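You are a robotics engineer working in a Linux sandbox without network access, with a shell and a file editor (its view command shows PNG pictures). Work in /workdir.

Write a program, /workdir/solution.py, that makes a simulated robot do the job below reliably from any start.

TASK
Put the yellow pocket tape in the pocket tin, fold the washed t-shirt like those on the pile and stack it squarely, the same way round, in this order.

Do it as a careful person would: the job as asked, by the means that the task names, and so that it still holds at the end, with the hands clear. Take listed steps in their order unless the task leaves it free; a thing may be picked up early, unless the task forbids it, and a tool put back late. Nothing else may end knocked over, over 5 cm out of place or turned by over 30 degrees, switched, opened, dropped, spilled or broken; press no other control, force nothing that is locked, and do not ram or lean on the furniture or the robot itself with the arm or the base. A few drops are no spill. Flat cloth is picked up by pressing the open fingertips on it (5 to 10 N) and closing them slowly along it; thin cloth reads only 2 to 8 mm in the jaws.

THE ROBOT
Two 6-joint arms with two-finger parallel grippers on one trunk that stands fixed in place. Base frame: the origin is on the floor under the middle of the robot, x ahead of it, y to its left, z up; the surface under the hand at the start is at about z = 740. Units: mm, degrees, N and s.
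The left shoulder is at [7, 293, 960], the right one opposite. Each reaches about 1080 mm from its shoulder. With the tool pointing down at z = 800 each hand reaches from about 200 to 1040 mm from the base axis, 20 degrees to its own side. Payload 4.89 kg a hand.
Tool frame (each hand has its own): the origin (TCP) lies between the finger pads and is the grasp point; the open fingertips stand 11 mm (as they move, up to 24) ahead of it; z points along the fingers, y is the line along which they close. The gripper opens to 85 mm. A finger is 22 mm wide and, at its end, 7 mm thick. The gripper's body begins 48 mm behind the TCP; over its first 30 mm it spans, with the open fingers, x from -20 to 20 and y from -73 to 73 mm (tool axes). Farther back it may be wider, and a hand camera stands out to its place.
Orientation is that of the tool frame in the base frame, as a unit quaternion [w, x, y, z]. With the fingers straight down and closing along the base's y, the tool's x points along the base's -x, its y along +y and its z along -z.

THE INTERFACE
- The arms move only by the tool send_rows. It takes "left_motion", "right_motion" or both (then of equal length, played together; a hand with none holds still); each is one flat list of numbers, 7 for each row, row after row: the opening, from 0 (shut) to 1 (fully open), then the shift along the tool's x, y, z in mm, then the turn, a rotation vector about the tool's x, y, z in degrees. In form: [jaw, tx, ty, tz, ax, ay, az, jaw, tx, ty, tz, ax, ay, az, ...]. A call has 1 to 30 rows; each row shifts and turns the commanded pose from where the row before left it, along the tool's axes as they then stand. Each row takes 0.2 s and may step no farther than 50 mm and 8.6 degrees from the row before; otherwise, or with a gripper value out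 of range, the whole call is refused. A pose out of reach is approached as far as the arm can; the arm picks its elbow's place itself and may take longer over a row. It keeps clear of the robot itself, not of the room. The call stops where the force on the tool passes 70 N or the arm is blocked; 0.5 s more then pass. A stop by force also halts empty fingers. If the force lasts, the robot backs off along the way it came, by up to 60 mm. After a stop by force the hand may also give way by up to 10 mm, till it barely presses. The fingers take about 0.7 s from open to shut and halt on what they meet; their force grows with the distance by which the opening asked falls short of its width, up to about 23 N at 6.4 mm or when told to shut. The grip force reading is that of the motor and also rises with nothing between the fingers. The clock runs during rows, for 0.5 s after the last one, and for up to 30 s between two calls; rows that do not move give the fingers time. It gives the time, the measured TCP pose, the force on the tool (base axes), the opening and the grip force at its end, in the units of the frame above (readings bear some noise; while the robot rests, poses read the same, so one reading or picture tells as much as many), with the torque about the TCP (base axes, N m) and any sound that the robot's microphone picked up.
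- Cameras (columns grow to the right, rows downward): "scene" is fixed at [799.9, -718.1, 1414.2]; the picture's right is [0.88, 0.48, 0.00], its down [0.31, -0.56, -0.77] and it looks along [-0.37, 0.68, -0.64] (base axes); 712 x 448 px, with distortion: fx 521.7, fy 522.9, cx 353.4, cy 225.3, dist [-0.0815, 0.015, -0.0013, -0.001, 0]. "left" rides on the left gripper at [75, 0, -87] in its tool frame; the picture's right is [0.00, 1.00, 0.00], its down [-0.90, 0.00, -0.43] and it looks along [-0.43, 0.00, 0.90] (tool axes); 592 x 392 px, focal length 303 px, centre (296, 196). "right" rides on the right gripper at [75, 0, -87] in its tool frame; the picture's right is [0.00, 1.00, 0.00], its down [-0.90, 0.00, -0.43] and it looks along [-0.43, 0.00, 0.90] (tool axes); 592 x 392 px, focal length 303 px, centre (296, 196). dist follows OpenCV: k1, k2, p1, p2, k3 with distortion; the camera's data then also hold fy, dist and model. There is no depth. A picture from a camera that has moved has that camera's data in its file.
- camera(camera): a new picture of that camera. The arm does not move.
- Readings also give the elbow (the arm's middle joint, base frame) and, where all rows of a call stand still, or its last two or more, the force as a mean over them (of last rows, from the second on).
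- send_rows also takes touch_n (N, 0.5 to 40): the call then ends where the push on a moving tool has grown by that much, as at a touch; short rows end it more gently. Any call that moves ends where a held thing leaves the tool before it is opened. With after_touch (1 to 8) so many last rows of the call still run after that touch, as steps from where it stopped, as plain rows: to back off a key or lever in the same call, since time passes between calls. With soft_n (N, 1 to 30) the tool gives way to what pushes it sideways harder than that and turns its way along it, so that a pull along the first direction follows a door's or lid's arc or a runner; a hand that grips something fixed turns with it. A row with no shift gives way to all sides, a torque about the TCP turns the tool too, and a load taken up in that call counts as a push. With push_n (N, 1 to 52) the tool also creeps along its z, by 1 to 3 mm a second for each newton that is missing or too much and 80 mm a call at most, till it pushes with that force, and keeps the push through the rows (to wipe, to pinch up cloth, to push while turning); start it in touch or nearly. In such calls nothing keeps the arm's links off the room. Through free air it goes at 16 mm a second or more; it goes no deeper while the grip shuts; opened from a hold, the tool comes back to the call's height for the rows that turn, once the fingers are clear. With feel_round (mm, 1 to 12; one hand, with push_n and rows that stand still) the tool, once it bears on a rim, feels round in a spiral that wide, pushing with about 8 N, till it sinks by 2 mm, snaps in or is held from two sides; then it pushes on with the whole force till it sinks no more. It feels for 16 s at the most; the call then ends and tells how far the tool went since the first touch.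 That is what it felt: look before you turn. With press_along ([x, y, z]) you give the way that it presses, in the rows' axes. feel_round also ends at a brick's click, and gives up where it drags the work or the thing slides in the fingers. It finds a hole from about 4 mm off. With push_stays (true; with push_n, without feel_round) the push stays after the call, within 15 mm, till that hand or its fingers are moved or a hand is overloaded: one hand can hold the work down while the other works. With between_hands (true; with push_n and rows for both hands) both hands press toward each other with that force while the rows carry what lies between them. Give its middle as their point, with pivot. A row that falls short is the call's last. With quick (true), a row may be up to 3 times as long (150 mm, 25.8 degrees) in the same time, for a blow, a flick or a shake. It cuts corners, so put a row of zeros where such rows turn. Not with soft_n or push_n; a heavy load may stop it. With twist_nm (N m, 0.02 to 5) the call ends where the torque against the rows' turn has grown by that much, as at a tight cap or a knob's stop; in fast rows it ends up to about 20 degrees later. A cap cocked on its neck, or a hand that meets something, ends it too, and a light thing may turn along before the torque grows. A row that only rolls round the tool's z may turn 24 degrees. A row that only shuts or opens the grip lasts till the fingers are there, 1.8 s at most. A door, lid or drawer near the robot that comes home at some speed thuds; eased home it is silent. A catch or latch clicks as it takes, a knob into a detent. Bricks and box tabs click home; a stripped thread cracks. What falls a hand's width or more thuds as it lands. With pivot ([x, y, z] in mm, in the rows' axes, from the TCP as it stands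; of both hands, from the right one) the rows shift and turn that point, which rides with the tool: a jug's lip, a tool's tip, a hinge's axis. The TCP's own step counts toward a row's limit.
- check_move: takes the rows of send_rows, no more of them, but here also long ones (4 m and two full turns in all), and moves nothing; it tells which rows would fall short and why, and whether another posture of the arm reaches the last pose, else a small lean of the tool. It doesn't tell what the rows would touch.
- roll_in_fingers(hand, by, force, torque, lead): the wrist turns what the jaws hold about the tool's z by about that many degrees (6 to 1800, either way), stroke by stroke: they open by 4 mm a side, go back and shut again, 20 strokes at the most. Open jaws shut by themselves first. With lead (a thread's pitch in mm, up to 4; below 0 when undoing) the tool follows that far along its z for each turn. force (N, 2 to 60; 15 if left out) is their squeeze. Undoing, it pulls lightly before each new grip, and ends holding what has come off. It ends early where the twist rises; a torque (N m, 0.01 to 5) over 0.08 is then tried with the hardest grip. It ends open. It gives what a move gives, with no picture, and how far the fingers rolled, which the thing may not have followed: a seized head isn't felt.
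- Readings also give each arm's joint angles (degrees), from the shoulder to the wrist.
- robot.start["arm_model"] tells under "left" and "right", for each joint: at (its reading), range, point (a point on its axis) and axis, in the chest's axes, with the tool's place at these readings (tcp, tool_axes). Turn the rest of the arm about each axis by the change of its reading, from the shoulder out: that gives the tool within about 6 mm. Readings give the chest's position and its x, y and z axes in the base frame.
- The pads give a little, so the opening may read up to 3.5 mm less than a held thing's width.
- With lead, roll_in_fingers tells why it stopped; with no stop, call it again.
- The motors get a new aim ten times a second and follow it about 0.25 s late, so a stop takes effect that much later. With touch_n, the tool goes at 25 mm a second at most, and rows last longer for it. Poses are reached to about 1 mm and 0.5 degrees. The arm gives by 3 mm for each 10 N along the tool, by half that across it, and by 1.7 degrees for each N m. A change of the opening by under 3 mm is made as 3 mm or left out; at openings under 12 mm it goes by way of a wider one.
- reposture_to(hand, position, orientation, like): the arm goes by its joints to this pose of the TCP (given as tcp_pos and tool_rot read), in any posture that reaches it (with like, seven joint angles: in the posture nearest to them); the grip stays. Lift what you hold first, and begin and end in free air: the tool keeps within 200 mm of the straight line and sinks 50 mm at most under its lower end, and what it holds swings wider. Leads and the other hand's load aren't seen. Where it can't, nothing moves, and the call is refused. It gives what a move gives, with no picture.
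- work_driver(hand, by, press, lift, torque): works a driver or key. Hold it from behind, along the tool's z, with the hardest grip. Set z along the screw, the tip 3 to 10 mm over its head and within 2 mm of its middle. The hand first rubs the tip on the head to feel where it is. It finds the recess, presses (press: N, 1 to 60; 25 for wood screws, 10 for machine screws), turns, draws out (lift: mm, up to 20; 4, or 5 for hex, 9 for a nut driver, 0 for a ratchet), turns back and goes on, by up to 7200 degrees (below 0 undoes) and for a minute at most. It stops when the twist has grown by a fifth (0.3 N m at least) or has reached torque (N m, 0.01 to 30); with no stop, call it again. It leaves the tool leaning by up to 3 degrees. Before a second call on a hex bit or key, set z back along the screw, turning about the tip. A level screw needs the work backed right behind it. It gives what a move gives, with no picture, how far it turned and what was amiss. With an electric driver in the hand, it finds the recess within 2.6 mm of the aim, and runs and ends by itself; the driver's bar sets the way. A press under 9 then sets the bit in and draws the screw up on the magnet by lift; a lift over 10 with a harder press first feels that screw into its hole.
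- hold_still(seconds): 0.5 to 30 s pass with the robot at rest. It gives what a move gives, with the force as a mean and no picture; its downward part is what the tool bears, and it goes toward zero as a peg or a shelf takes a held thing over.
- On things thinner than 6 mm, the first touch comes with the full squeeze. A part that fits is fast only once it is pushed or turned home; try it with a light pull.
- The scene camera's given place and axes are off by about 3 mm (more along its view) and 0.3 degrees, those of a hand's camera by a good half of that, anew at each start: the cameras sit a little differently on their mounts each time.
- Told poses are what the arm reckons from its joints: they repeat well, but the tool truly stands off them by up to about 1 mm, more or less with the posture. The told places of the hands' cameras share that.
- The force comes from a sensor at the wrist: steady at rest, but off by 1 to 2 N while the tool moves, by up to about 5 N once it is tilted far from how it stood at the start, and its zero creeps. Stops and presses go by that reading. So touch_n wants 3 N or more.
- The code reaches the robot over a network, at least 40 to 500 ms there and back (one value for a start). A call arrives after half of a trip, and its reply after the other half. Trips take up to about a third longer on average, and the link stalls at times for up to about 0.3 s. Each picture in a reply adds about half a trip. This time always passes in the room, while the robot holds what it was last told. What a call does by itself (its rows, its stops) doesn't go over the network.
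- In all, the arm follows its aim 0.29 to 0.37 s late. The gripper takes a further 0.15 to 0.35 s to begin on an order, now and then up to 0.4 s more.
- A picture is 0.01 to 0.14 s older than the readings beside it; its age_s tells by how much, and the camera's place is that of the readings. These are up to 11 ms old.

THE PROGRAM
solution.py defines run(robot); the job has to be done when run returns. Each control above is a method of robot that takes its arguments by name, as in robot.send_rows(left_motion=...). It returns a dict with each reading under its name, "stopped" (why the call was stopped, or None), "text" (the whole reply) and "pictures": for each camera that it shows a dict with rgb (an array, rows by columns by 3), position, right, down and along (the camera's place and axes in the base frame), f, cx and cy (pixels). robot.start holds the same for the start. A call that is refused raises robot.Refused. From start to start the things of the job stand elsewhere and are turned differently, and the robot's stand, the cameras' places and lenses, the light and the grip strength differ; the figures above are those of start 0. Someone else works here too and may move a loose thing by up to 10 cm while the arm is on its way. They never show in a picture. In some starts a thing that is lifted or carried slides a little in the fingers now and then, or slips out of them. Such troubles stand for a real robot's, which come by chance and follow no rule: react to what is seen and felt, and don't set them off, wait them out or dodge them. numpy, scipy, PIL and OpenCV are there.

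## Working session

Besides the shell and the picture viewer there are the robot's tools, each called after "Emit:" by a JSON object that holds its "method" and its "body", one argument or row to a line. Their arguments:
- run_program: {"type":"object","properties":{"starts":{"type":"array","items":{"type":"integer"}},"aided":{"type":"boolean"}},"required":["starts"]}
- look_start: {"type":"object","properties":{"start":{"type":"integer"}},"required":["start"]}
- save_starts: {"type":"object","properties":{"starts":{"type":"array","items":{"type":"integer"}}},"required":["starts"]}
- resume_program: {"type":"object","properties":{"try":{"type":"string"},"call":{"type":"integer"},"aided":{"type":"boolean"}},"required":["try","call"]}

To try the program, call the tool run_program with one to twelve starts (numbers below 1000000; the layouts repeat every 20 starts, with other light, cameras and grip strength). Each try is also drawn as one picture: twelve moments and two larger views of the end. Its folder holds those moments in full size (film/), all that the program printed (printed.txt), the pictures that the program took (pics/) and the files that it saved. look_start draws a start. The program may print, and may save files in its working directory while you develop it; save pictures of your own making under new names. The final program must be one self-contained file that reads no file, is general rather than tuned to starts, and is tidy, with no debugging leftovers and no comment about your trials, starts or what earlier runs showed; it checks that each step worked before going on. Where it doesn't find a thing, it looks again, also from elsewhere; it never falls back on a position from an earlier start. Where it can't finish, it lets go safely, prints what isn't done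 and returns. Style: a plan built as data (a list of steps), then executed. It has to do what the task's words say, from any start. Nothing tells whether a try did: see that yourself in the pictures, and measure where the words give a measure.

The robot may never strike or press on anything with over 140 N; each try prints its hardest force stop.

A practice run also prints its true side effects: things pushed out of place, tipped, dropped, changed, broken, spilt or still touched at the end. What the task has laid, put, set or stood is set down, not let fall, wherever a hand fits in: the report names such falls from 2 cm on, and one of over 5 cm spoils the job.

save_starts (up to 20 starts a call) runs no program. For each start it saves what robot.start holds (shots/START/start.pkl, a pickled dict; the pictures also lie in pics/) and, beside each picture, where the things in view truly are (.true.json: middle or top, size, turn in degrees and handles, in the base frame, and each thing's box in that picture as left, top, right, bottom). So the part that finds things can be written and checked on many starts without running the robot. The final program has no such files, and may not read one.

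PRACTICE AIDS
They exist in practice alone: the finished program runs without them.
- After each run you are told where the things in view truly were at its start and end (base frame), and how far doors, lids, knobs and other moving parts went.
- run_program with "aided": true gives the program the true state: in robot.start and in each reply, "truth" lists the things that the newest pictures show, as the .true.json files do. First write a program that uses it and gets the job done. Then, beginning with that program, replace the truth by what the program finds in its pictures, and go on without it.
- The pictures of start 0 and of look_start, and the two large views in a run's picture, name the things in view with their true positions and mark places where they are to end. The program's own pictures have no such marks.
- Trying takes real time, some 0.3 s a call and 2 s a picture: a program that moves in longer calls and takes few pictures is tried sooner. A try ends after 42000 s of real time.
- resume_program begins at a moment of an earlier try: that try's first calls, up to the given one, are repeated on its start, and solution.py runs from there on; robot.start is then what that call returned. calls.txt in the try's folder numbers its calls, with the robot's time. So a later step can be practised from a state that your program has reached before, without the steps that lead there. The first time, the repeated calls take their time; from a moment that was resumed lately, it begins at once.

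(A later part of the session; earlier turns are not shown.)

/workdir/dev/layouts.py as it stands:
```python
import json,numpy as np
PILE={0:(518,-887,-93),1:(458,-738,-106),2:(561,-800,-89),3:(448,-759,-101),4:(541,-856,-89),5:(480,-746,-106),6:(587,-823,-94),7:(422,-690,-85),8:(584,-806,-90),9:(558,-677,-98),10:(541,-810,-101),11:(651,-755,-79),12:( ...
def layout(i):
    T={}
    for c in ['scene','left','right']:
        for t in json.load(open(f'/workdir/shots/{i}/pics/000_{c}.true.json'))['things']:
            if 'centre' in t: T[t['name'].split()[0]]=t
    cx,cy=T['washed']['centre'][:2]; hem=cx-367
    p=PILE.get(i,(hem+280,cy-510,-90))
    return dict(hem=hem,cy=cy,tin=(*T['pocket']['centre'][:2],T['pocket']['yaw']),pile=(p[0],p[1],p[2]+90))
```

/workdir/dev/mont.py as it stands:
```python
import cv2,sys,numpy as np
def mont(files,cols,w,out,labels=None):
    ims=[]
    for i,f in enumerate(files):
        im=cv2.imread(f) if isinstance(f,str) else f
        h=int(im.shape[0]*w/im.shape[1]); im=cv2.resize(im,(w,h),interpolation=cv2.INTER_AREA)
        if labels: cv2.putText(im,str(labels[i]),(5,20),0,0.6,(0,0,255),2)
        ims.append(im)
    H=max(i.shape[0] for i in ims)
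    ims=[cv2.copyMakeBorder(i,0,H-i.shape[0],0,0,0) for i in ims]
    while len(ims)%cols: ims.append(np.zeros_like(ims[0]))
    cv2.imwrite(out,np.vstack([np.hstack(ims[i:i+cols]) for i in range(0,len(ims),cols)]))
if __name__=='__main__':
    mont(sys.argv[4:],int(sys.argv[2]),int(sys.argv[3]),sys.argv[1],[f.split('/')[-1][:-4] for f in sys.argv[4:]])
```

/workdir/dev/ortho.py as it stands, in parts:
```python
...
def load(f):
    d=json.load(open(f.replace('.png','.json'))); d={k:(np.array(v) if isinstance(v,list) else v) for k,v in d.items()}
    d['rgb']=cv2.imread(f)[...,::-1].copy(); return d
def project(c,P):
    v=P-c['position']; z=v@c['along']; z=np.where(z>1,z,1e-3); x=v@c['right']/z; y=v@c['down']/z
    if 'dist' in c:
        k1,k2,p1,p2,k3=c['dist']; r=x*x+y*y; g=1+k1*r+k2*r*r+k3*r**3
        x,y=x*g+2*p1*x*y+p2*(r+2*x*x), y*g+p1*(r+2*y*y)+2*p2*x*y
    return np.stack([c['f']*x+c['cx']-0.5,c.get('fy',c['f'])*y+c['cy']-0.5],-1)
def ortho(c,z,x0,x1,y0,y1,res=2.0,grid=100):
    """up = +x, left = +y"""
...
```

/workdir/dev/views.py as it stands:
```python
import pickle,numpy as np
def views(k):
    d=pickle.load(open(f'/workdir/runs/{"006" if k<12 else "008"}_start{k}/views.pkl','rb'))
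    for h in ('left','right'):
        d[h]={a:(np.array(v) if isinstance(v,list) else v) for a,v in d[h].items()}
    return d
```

View /workdir/dev/a.png

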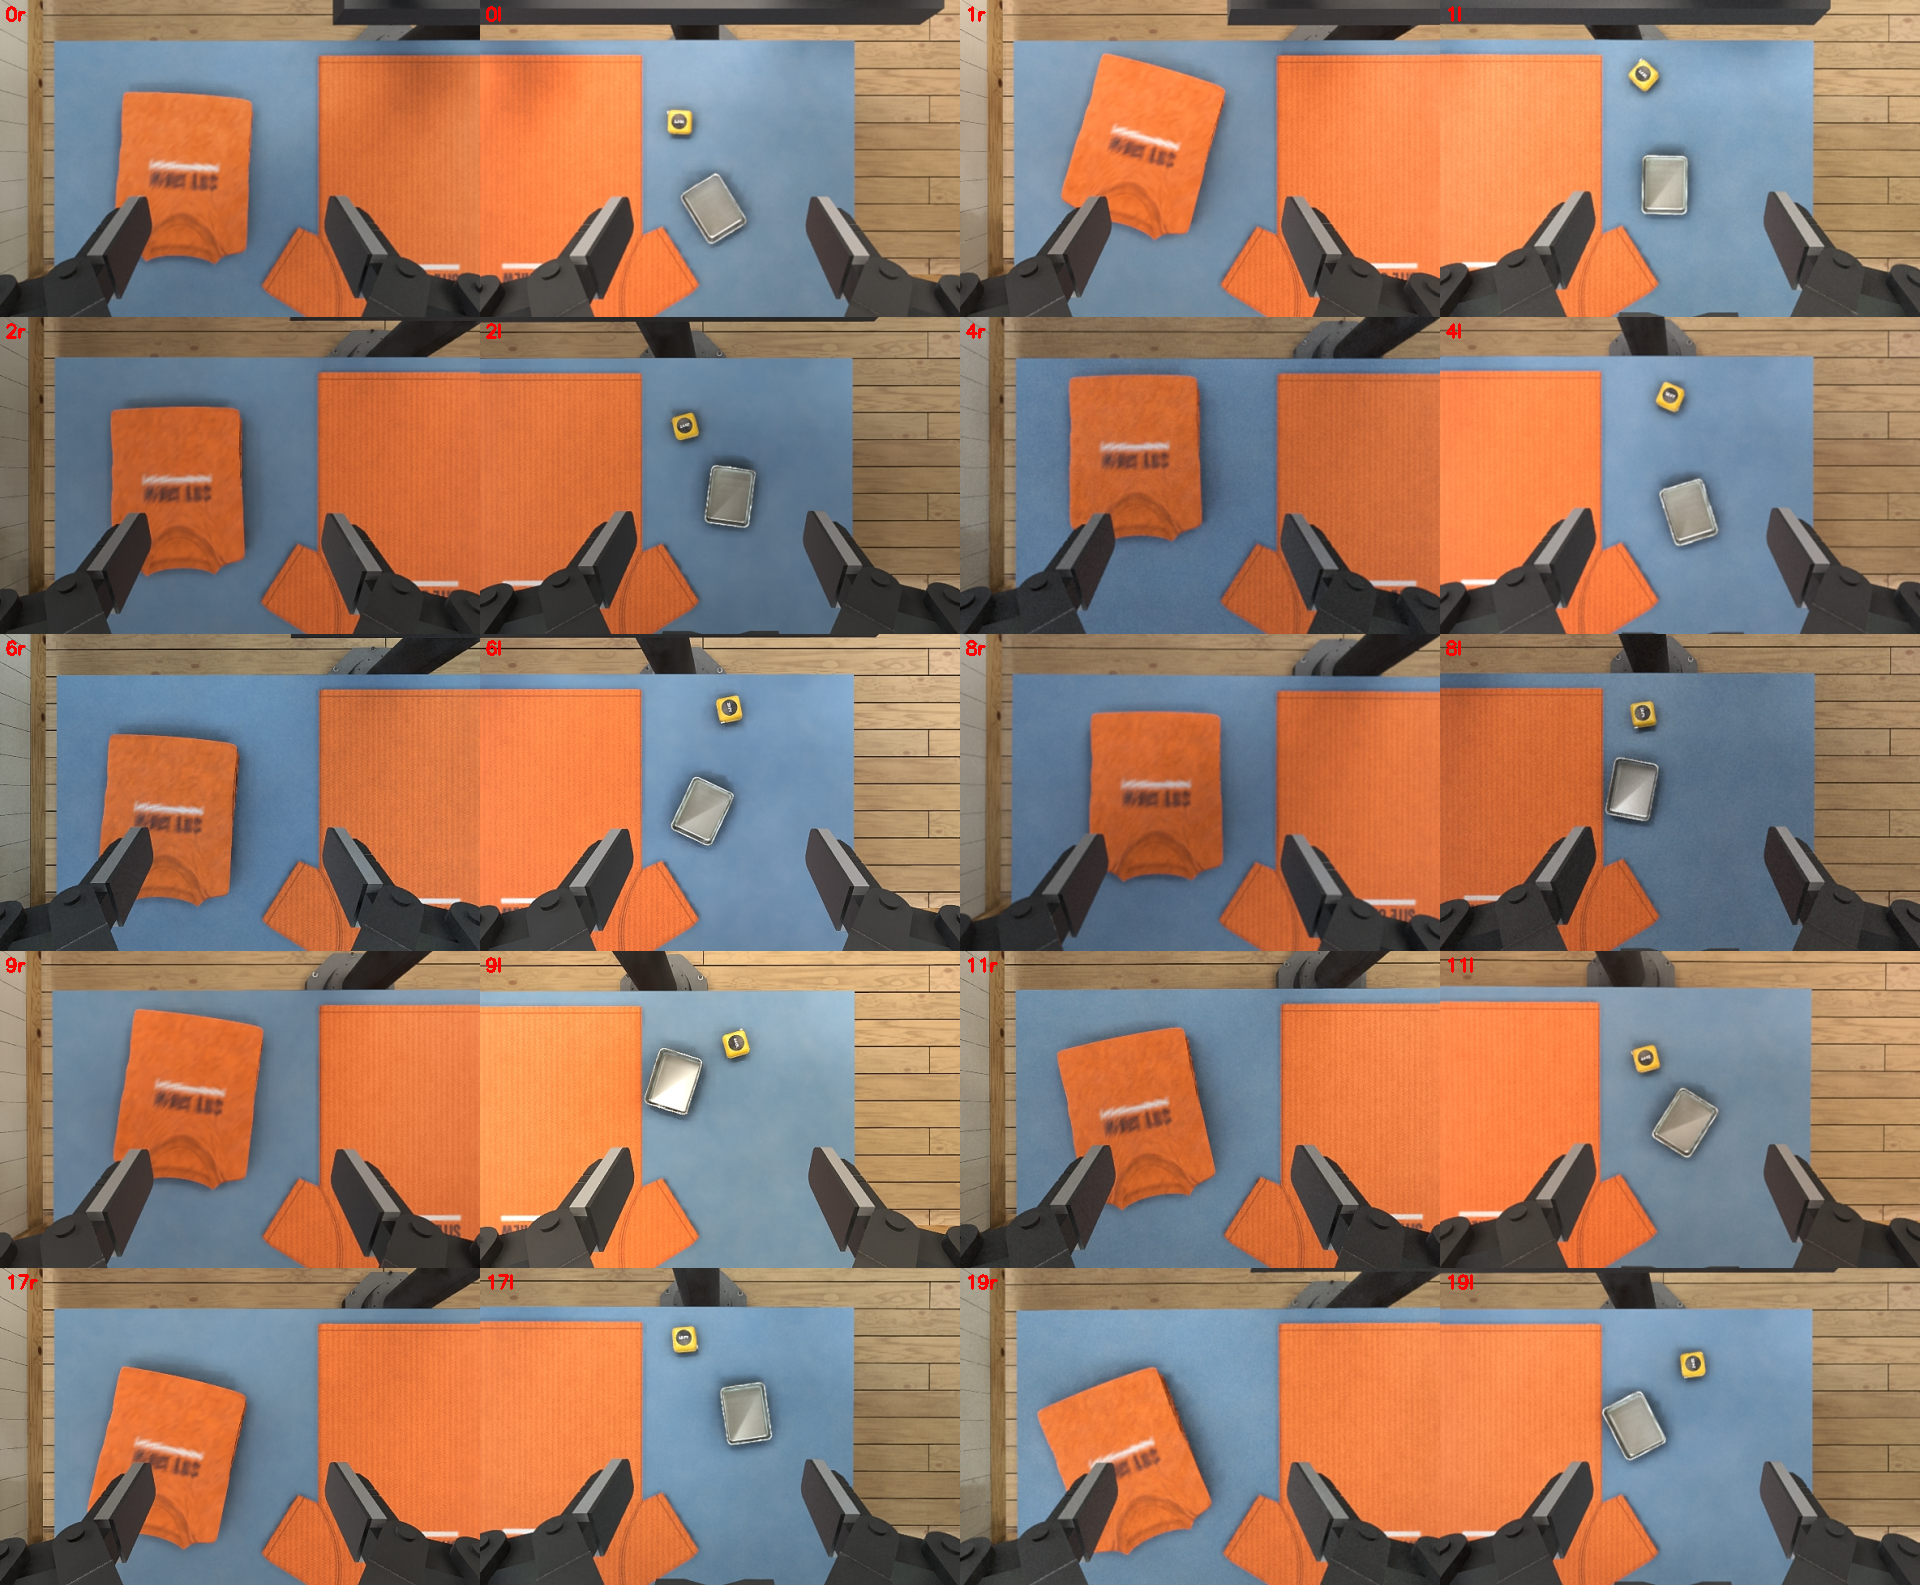

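```bash
cd /workdir/dev; python3 - <<'EOF'
from views import *
from ortho import project
from layouts import layout
import cv2
def samp(c,P):
    uv=np.round(project(c,np.array(P,float))).astype(int); ok=(uv[:,0]>=0)&(uv[:,0]<592)&(uv[:,1]>=0)&(uv[:,1]<392)
    px=c['rgb'][uv[ok,1],uv[ok,0]]; hsv=cv2.cvtColor(px[None].astype(np.float32)/255,cv2.COLOR_RGB2HSV)[0]
    m=np.median(hsv,0); return '%3.0f %.2f %.2f'%tuple(m)
for k in range(20):
    d=views(k); L=layout(k); hem,cy=L['hem'],L['cy']; l=d['left']; r=d['right']
    t=[t for t in d['truth'] if 'tape' in t['name']][0]['centre']
    a=np.linspace(0,6.28,24)
    g=lambda x,y,z,R:[(x+R*np.cos(q),y+R*np.sin(q),z) for q in a]
    print(k,'L or',samp(l,g(hem+150,cy+150,742,60)),'|tape',samp(l,g(t[0],t[1],766,22)),'|tab',samp(l,g(hem+150,cy+650,740,50)),'|tin',samp(l,g(*L['tin'][:2],745,30)),'|wood',samp(l,g(hem+150,cy+850,740,50)),'|| R or',samp(r,g(hem+150,cy-150,742,60)),'|pile',samp(r,g(L['pile'][0]-90,L['pile'][1],799,40)),'|tab',samp(r,g(hem+150,cy-800,740,30)))
EOF
```

```text
0 L or  23 0.68 1.00 |tape  53 0.59 1.00 |tab 207 0.29 0.66 |tin  39 0.12 0.65 |wood  32 0.41 0.71 || R or  21 0.73 0.85 |pile  22 0.74 0.90 |tab 207 0.34 0.65
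1 L or  24 0.64 1.00 |tape  51 0.50 1.00 |tab 207 0.30 0.75 |tin  47 0.11 0.72 |wood  34 0.37 0.75 || R or  21 0.72 0.98 |pile  21 0.73 1.00 |tab 208 0.28 0.70
2 L or  20 0.74 0.86 |tape  44 0.77 0.84 |tab 209 0.34 0.57 |tin  43 0.12 0.50 |wood  33 0.40 0.55 || R or  20 0.75 0.81 |pile  20 0.78 0.76 |tab 209 0.34 0.51
3 L or  21 0.73 0.87 |tape  44 0.70 0.89 |tab 205 0.28 0.60 |tin  37 0.12 0.55 |wood  33 0.40 0.75 || R or  19 0.78 0.91 |pile  19 0.79 0.93 |tab 211 0.24 0.55
4 L or  22 0.71 1.00 |tape  45 0.68 0.99 |tab 210 0.33 0.66 |tin  42 0.12 0.64 |wood  31 0.39 0.64 || R or  20 0.73 0.77 |pile  21 0.75 0.81 |tab 211 0.37 0.60
5 L or  21 0.66 1.00 |tape  47 0.48 1.00 |tab 211 0.24 0.68 |tin  28 0.15 0.82 |wood  29 0.43 0.76 || R or  20 0.73 0.89 |pile  21 0.73 0.91 |tab 210 0.28 0.64
6 L or  21 0.72 0.99 |tape  45 0.69 0.99 |tab 210 0.36 0.71 |tin  45 0.08 0.66 |wood  34 0.36 0.74 || R or  21 0.71 0.83 |pile  21 0.73 0.80 |tab 210 0.40 0.62
7 L or  21 0.75 0.84 |tape  44 0.64 0.78 |tab 205 0.33 0.54 |tin  49 0.11 0.57 |wood  35 0.40 0.54 || R or  20 0.76 0.69 |pile  20 0.79 0.71 |tab 208 0.33 0.46
8 L or  20 0.75 0.82 |tape  44 0.67 0.84 |tab 209 0.33 0.52 |tin  41 0.08 0.64 |wood  32 0.39 0.61 || R or  19 0.74 0.78 |pile  20 0.77 0.79 |tab 211 0.37 0.58
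9 L or  24 0.70 1.00 |tape  51 0.66 0.99 |tab 202 0.25 0.70 |tin  40 0.09 0.99 |wood  34 0.44 0.80 || R or  20 0.74 0.92 |pile  20 0.78 0.88 |tab 207 0.30 0.60
10 L or  20 0.76 0.81 |tape  42 0.72 0.81 |tab 208 0.31 0.53 |tin  37 0.14 0.49 |wood  34 0.39 0.67 || R or  18 0.77 0.87 |pile  18 0.79 0.84 |tab 213 0.28 0.51
11 L or  20 0.73 1.00 |tape  41 0.66 0.95 |tab 206 0.24 0.61 |tin  34 0.18 0.69 |wood  31 0.44 0.75 || R or  21 0.73 0.93 |pile  21 0.77 0.85 |tab 207 0.32 0.60
12 L or  23 0.72 1.00 |tape  46 0.67 0.98 |tab 207 0.27 0.65 |tin  32 0.16 0.63 |wood  32 0.42 0.77 || R or  20 0.75 0.81 |pile  21 0.77 0.86 |tab 208 0.34 0.58
13 L or  24 0.73 1.00 |tape  50 0.66 1.00 |tab 204 0.28 0.69 |tin  42 0.16 0.72 |wood  34 0.44 0.68 || R or  20 0.78 0.85 |pile  20 0.79 0.83 |tab 207 0.28 0.53
14 L or  23 0.71 0.87 |tape  48 0.67 0.88 |tab 205 0.35 0.63 |tin  65 0.09 0.57 |wood  38 0.37 0.62 || R or  21 0.71 0.91 |pile  22 0.74 0.91 |tab 208 0.37 0.67
15 L or  19 0.78 0.93 |tape  39 0.74 0.94 |tab 208 0.24 0.57 |tin  30 0.21 0.55 |wood  30 0.46 0.65 || R or  21 0.73 0.73 |pile  21 0.76 0.69 |tab 209 0.39 0.53
16 L or  21 0.73 0.99 |tape  46 0.52 0.95 |tab 207 0.32 0.67 |tin  41 0.08 0.71 |wood  34 0.39 0.74 || R or  20 0.75 0.87 |pile  20 0.77 0.82 |tab 207 0.33 0.56
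17 L or  22 0.70 0.99 |tape  50 0.62 1.00 |tab 207 0.36 0.66 |tin  56 0.08 0.64 |wood  36 0.37 0.61 || R or  20 0.74 0.91 |pile  21 0.77 0.92 |tab 206 0.30 0.65
18 L or  23 0.68 0.93 |tape  50 0.62 0.91 |tab 205 0.32 0.67 |tin  49 0.12 0.63 |wood  37 0.39 0.65 || R or  23 0.71 1.00 |pile  22 0.75 0.97 |tab 205 0.28 0.67
19 L or  21 0.70 0.99 |tape  46 0.70 0.99 |tab 208 0.33 0.69 |tin  44 0.10 0.68 |wood  34 0.38 0.63 || R or  21 0.73 0.95 |pile  22 0.75 0.96 |tab 207 0.33 0.66
```

```bash
cd /workdir/dev; ls ../runs/008_start12/pics ../runs/008_start13/pics | head -60 | tr '\n' ' '; python3 - <<'EOF'
from ortho import *
import glob
from mont import mont
ims=[]
for k,(x,y,yaw) in ((12,(485,-809,-88)),(13,(512,-601,-93)),(16,(536,-700,-97))):
    f=sorted(glob.glob(f'../runs/008_start{k}/pics/*_right.png'))[-1]; c=load(f)
    a=np.radians(yaw+90); u=np.array([np.cos(a),np.sin(a),0]); n=np.array([-u[1],u[0],0])
    S,T=np.meshgrid(np.arange(220,-220,-.8),np.arange(190,-190,-.8),indexing='ij')
    P=np.array([x,y,793.])+S[...,None]*u+T[...,None]*n
    uv=project(c,P).astype(np.float32); im=cv2.remap(c['rgb'][...,::-1].copy(),uv[...,0],uv[...,1],cv2.INTER_CUBIC)
    px=lambda s,t:(int((190-t)/.8),int((220-s)/.8))
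    cv2.rectangle(im,px(186,143),px(-186,-143),(0,255,0),1)
    for s in range(-200,201,50):
        for t in range(-150,151,50): cv2.drawMarker(im,px(s,t),(0,0,0),0,5)
    ims.append(im)
mont(ims,3,475,'a.png')
EOF
```

```text
../runs/008_start12/pics: 000_left.json 000_left.png 000_right.json 000_right.png 000_scene.json 000_scene.png 002_left.json 002_left.png 003_right.json 003_right.png 008_right.json 008_right.png 011_right.json 011_right.png 015_right.json 015_right.png 016_right.json 016_right.png 021_right.json 021_right.png 024_right.json 024_right.png 028_right.json 028_right.png 029_right.json 029_right.png 034_right.json 034_right.png 036_right.json 036_right.png 040_right.json 040_right.png 041_right.json 041_right.png  ../runs/008_start13/pics: 000_left.json 000_left.png 000_right.json 000_right.png 000_scene.json 000_scene.png 002_left.json 002_left.png 003_right.json 003_right.png 008_right.json 008_right.png 011_right.json 011_right.png 015_right.json 015_right.png 016_right.json 016_right.png 021_right.json 021_right.png 024_right.json 024_right.png 028_right.json 
```

View /workdir/dev/a.png

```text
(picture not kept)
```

```bash
cd /workdir/dev; python3 - <<'EOF'
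from mont import mont
mont([f'../shots/{k}/pics/000_{c}.png' for k in (0,3,11,17) for c in ('left','right','scene')],3,560,'m_left.png')
EOF
```

```text
(no output)
```

View /workdir/dev/m_left.png

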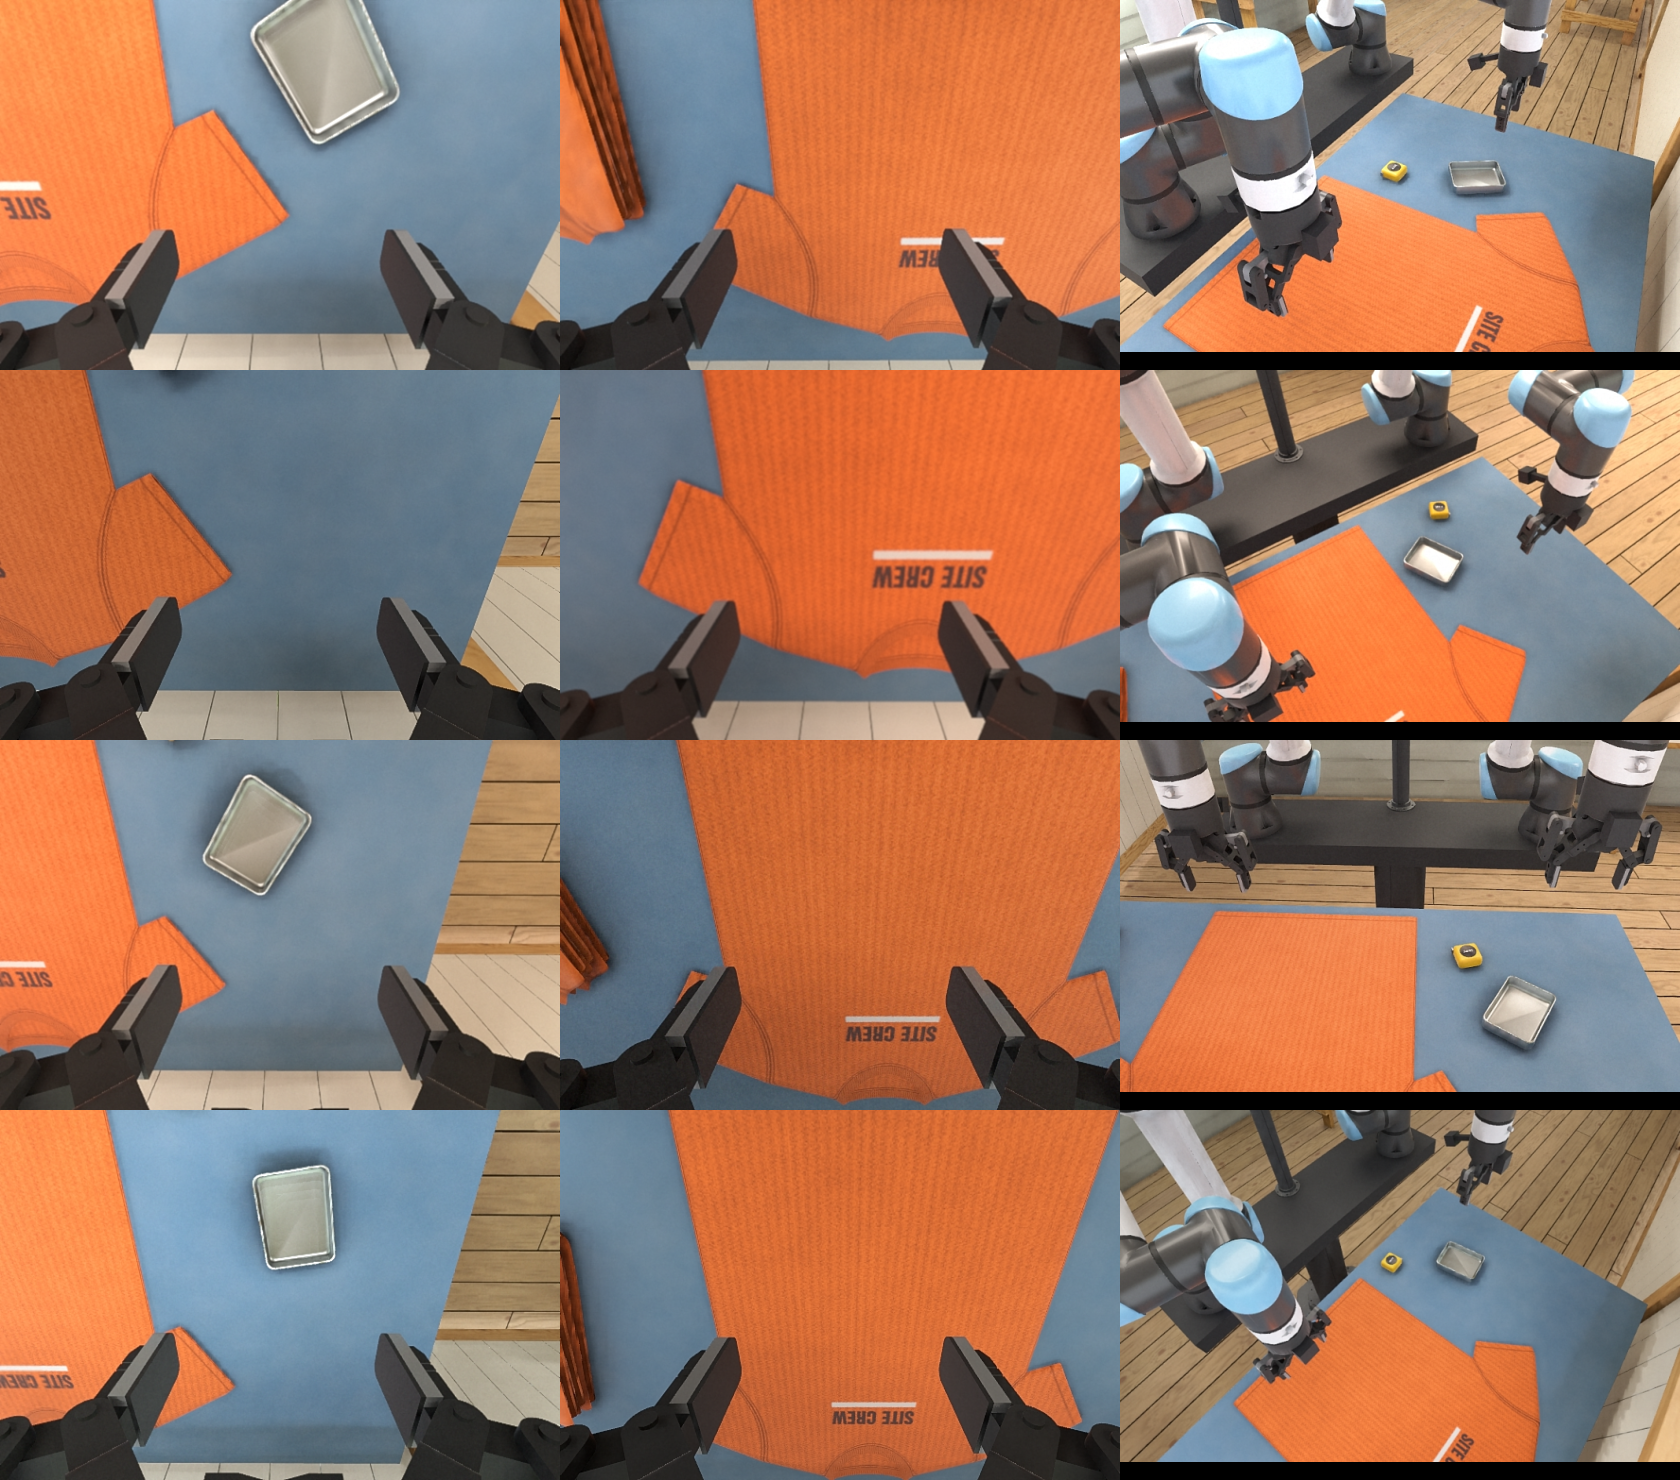

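```bash
cd /workdir/dev; python3 - <<'EOF'
from ortho import *
from layouts import layout
from mont import mont
ims=[]
for k in (3,11,17):
    c=load(f'../shots/{k}/pics/000_left.png'); L=layout(k); x1=L['hem']+762
    im,px=ortho(c,0,x1-200,x1+500,c['position'][1]+200,c['position'][1]+1200,2.0); cv2.line(im,px(x1,3000),px(x1,-3000),(0,0,255),1); ims.append(im)
c=load('../shots/3/pics/000_right.png'); L=layout(3)
im,px=ortho(c,742,L['hem']+300,L['hem']+780,L['cy']-420,L['cy']+260,0.7,grid=0)
O=[(0,249),(412,249),(395,295),(535,378),(645,215),(670,143),(697,78),(681,0)]; O=O+[(s,-t) for s,t in O[-2::-1]]
cv2.polylines(im,[np.array([px(L['hem']+s,L['cy']+t) for s,t in O])],True,(0,255,0),1)
for s in range(350,751,50):
    for t in range(-400,251,50): cv2.drawMarker(im,px(L['hem']+s,L['cy']+t),(0,0,0),0,5)
mont(ims,3,500,'m_left.png'); cv2.imwrite('a.png',im)
EOF
```

```text
(no output)
```

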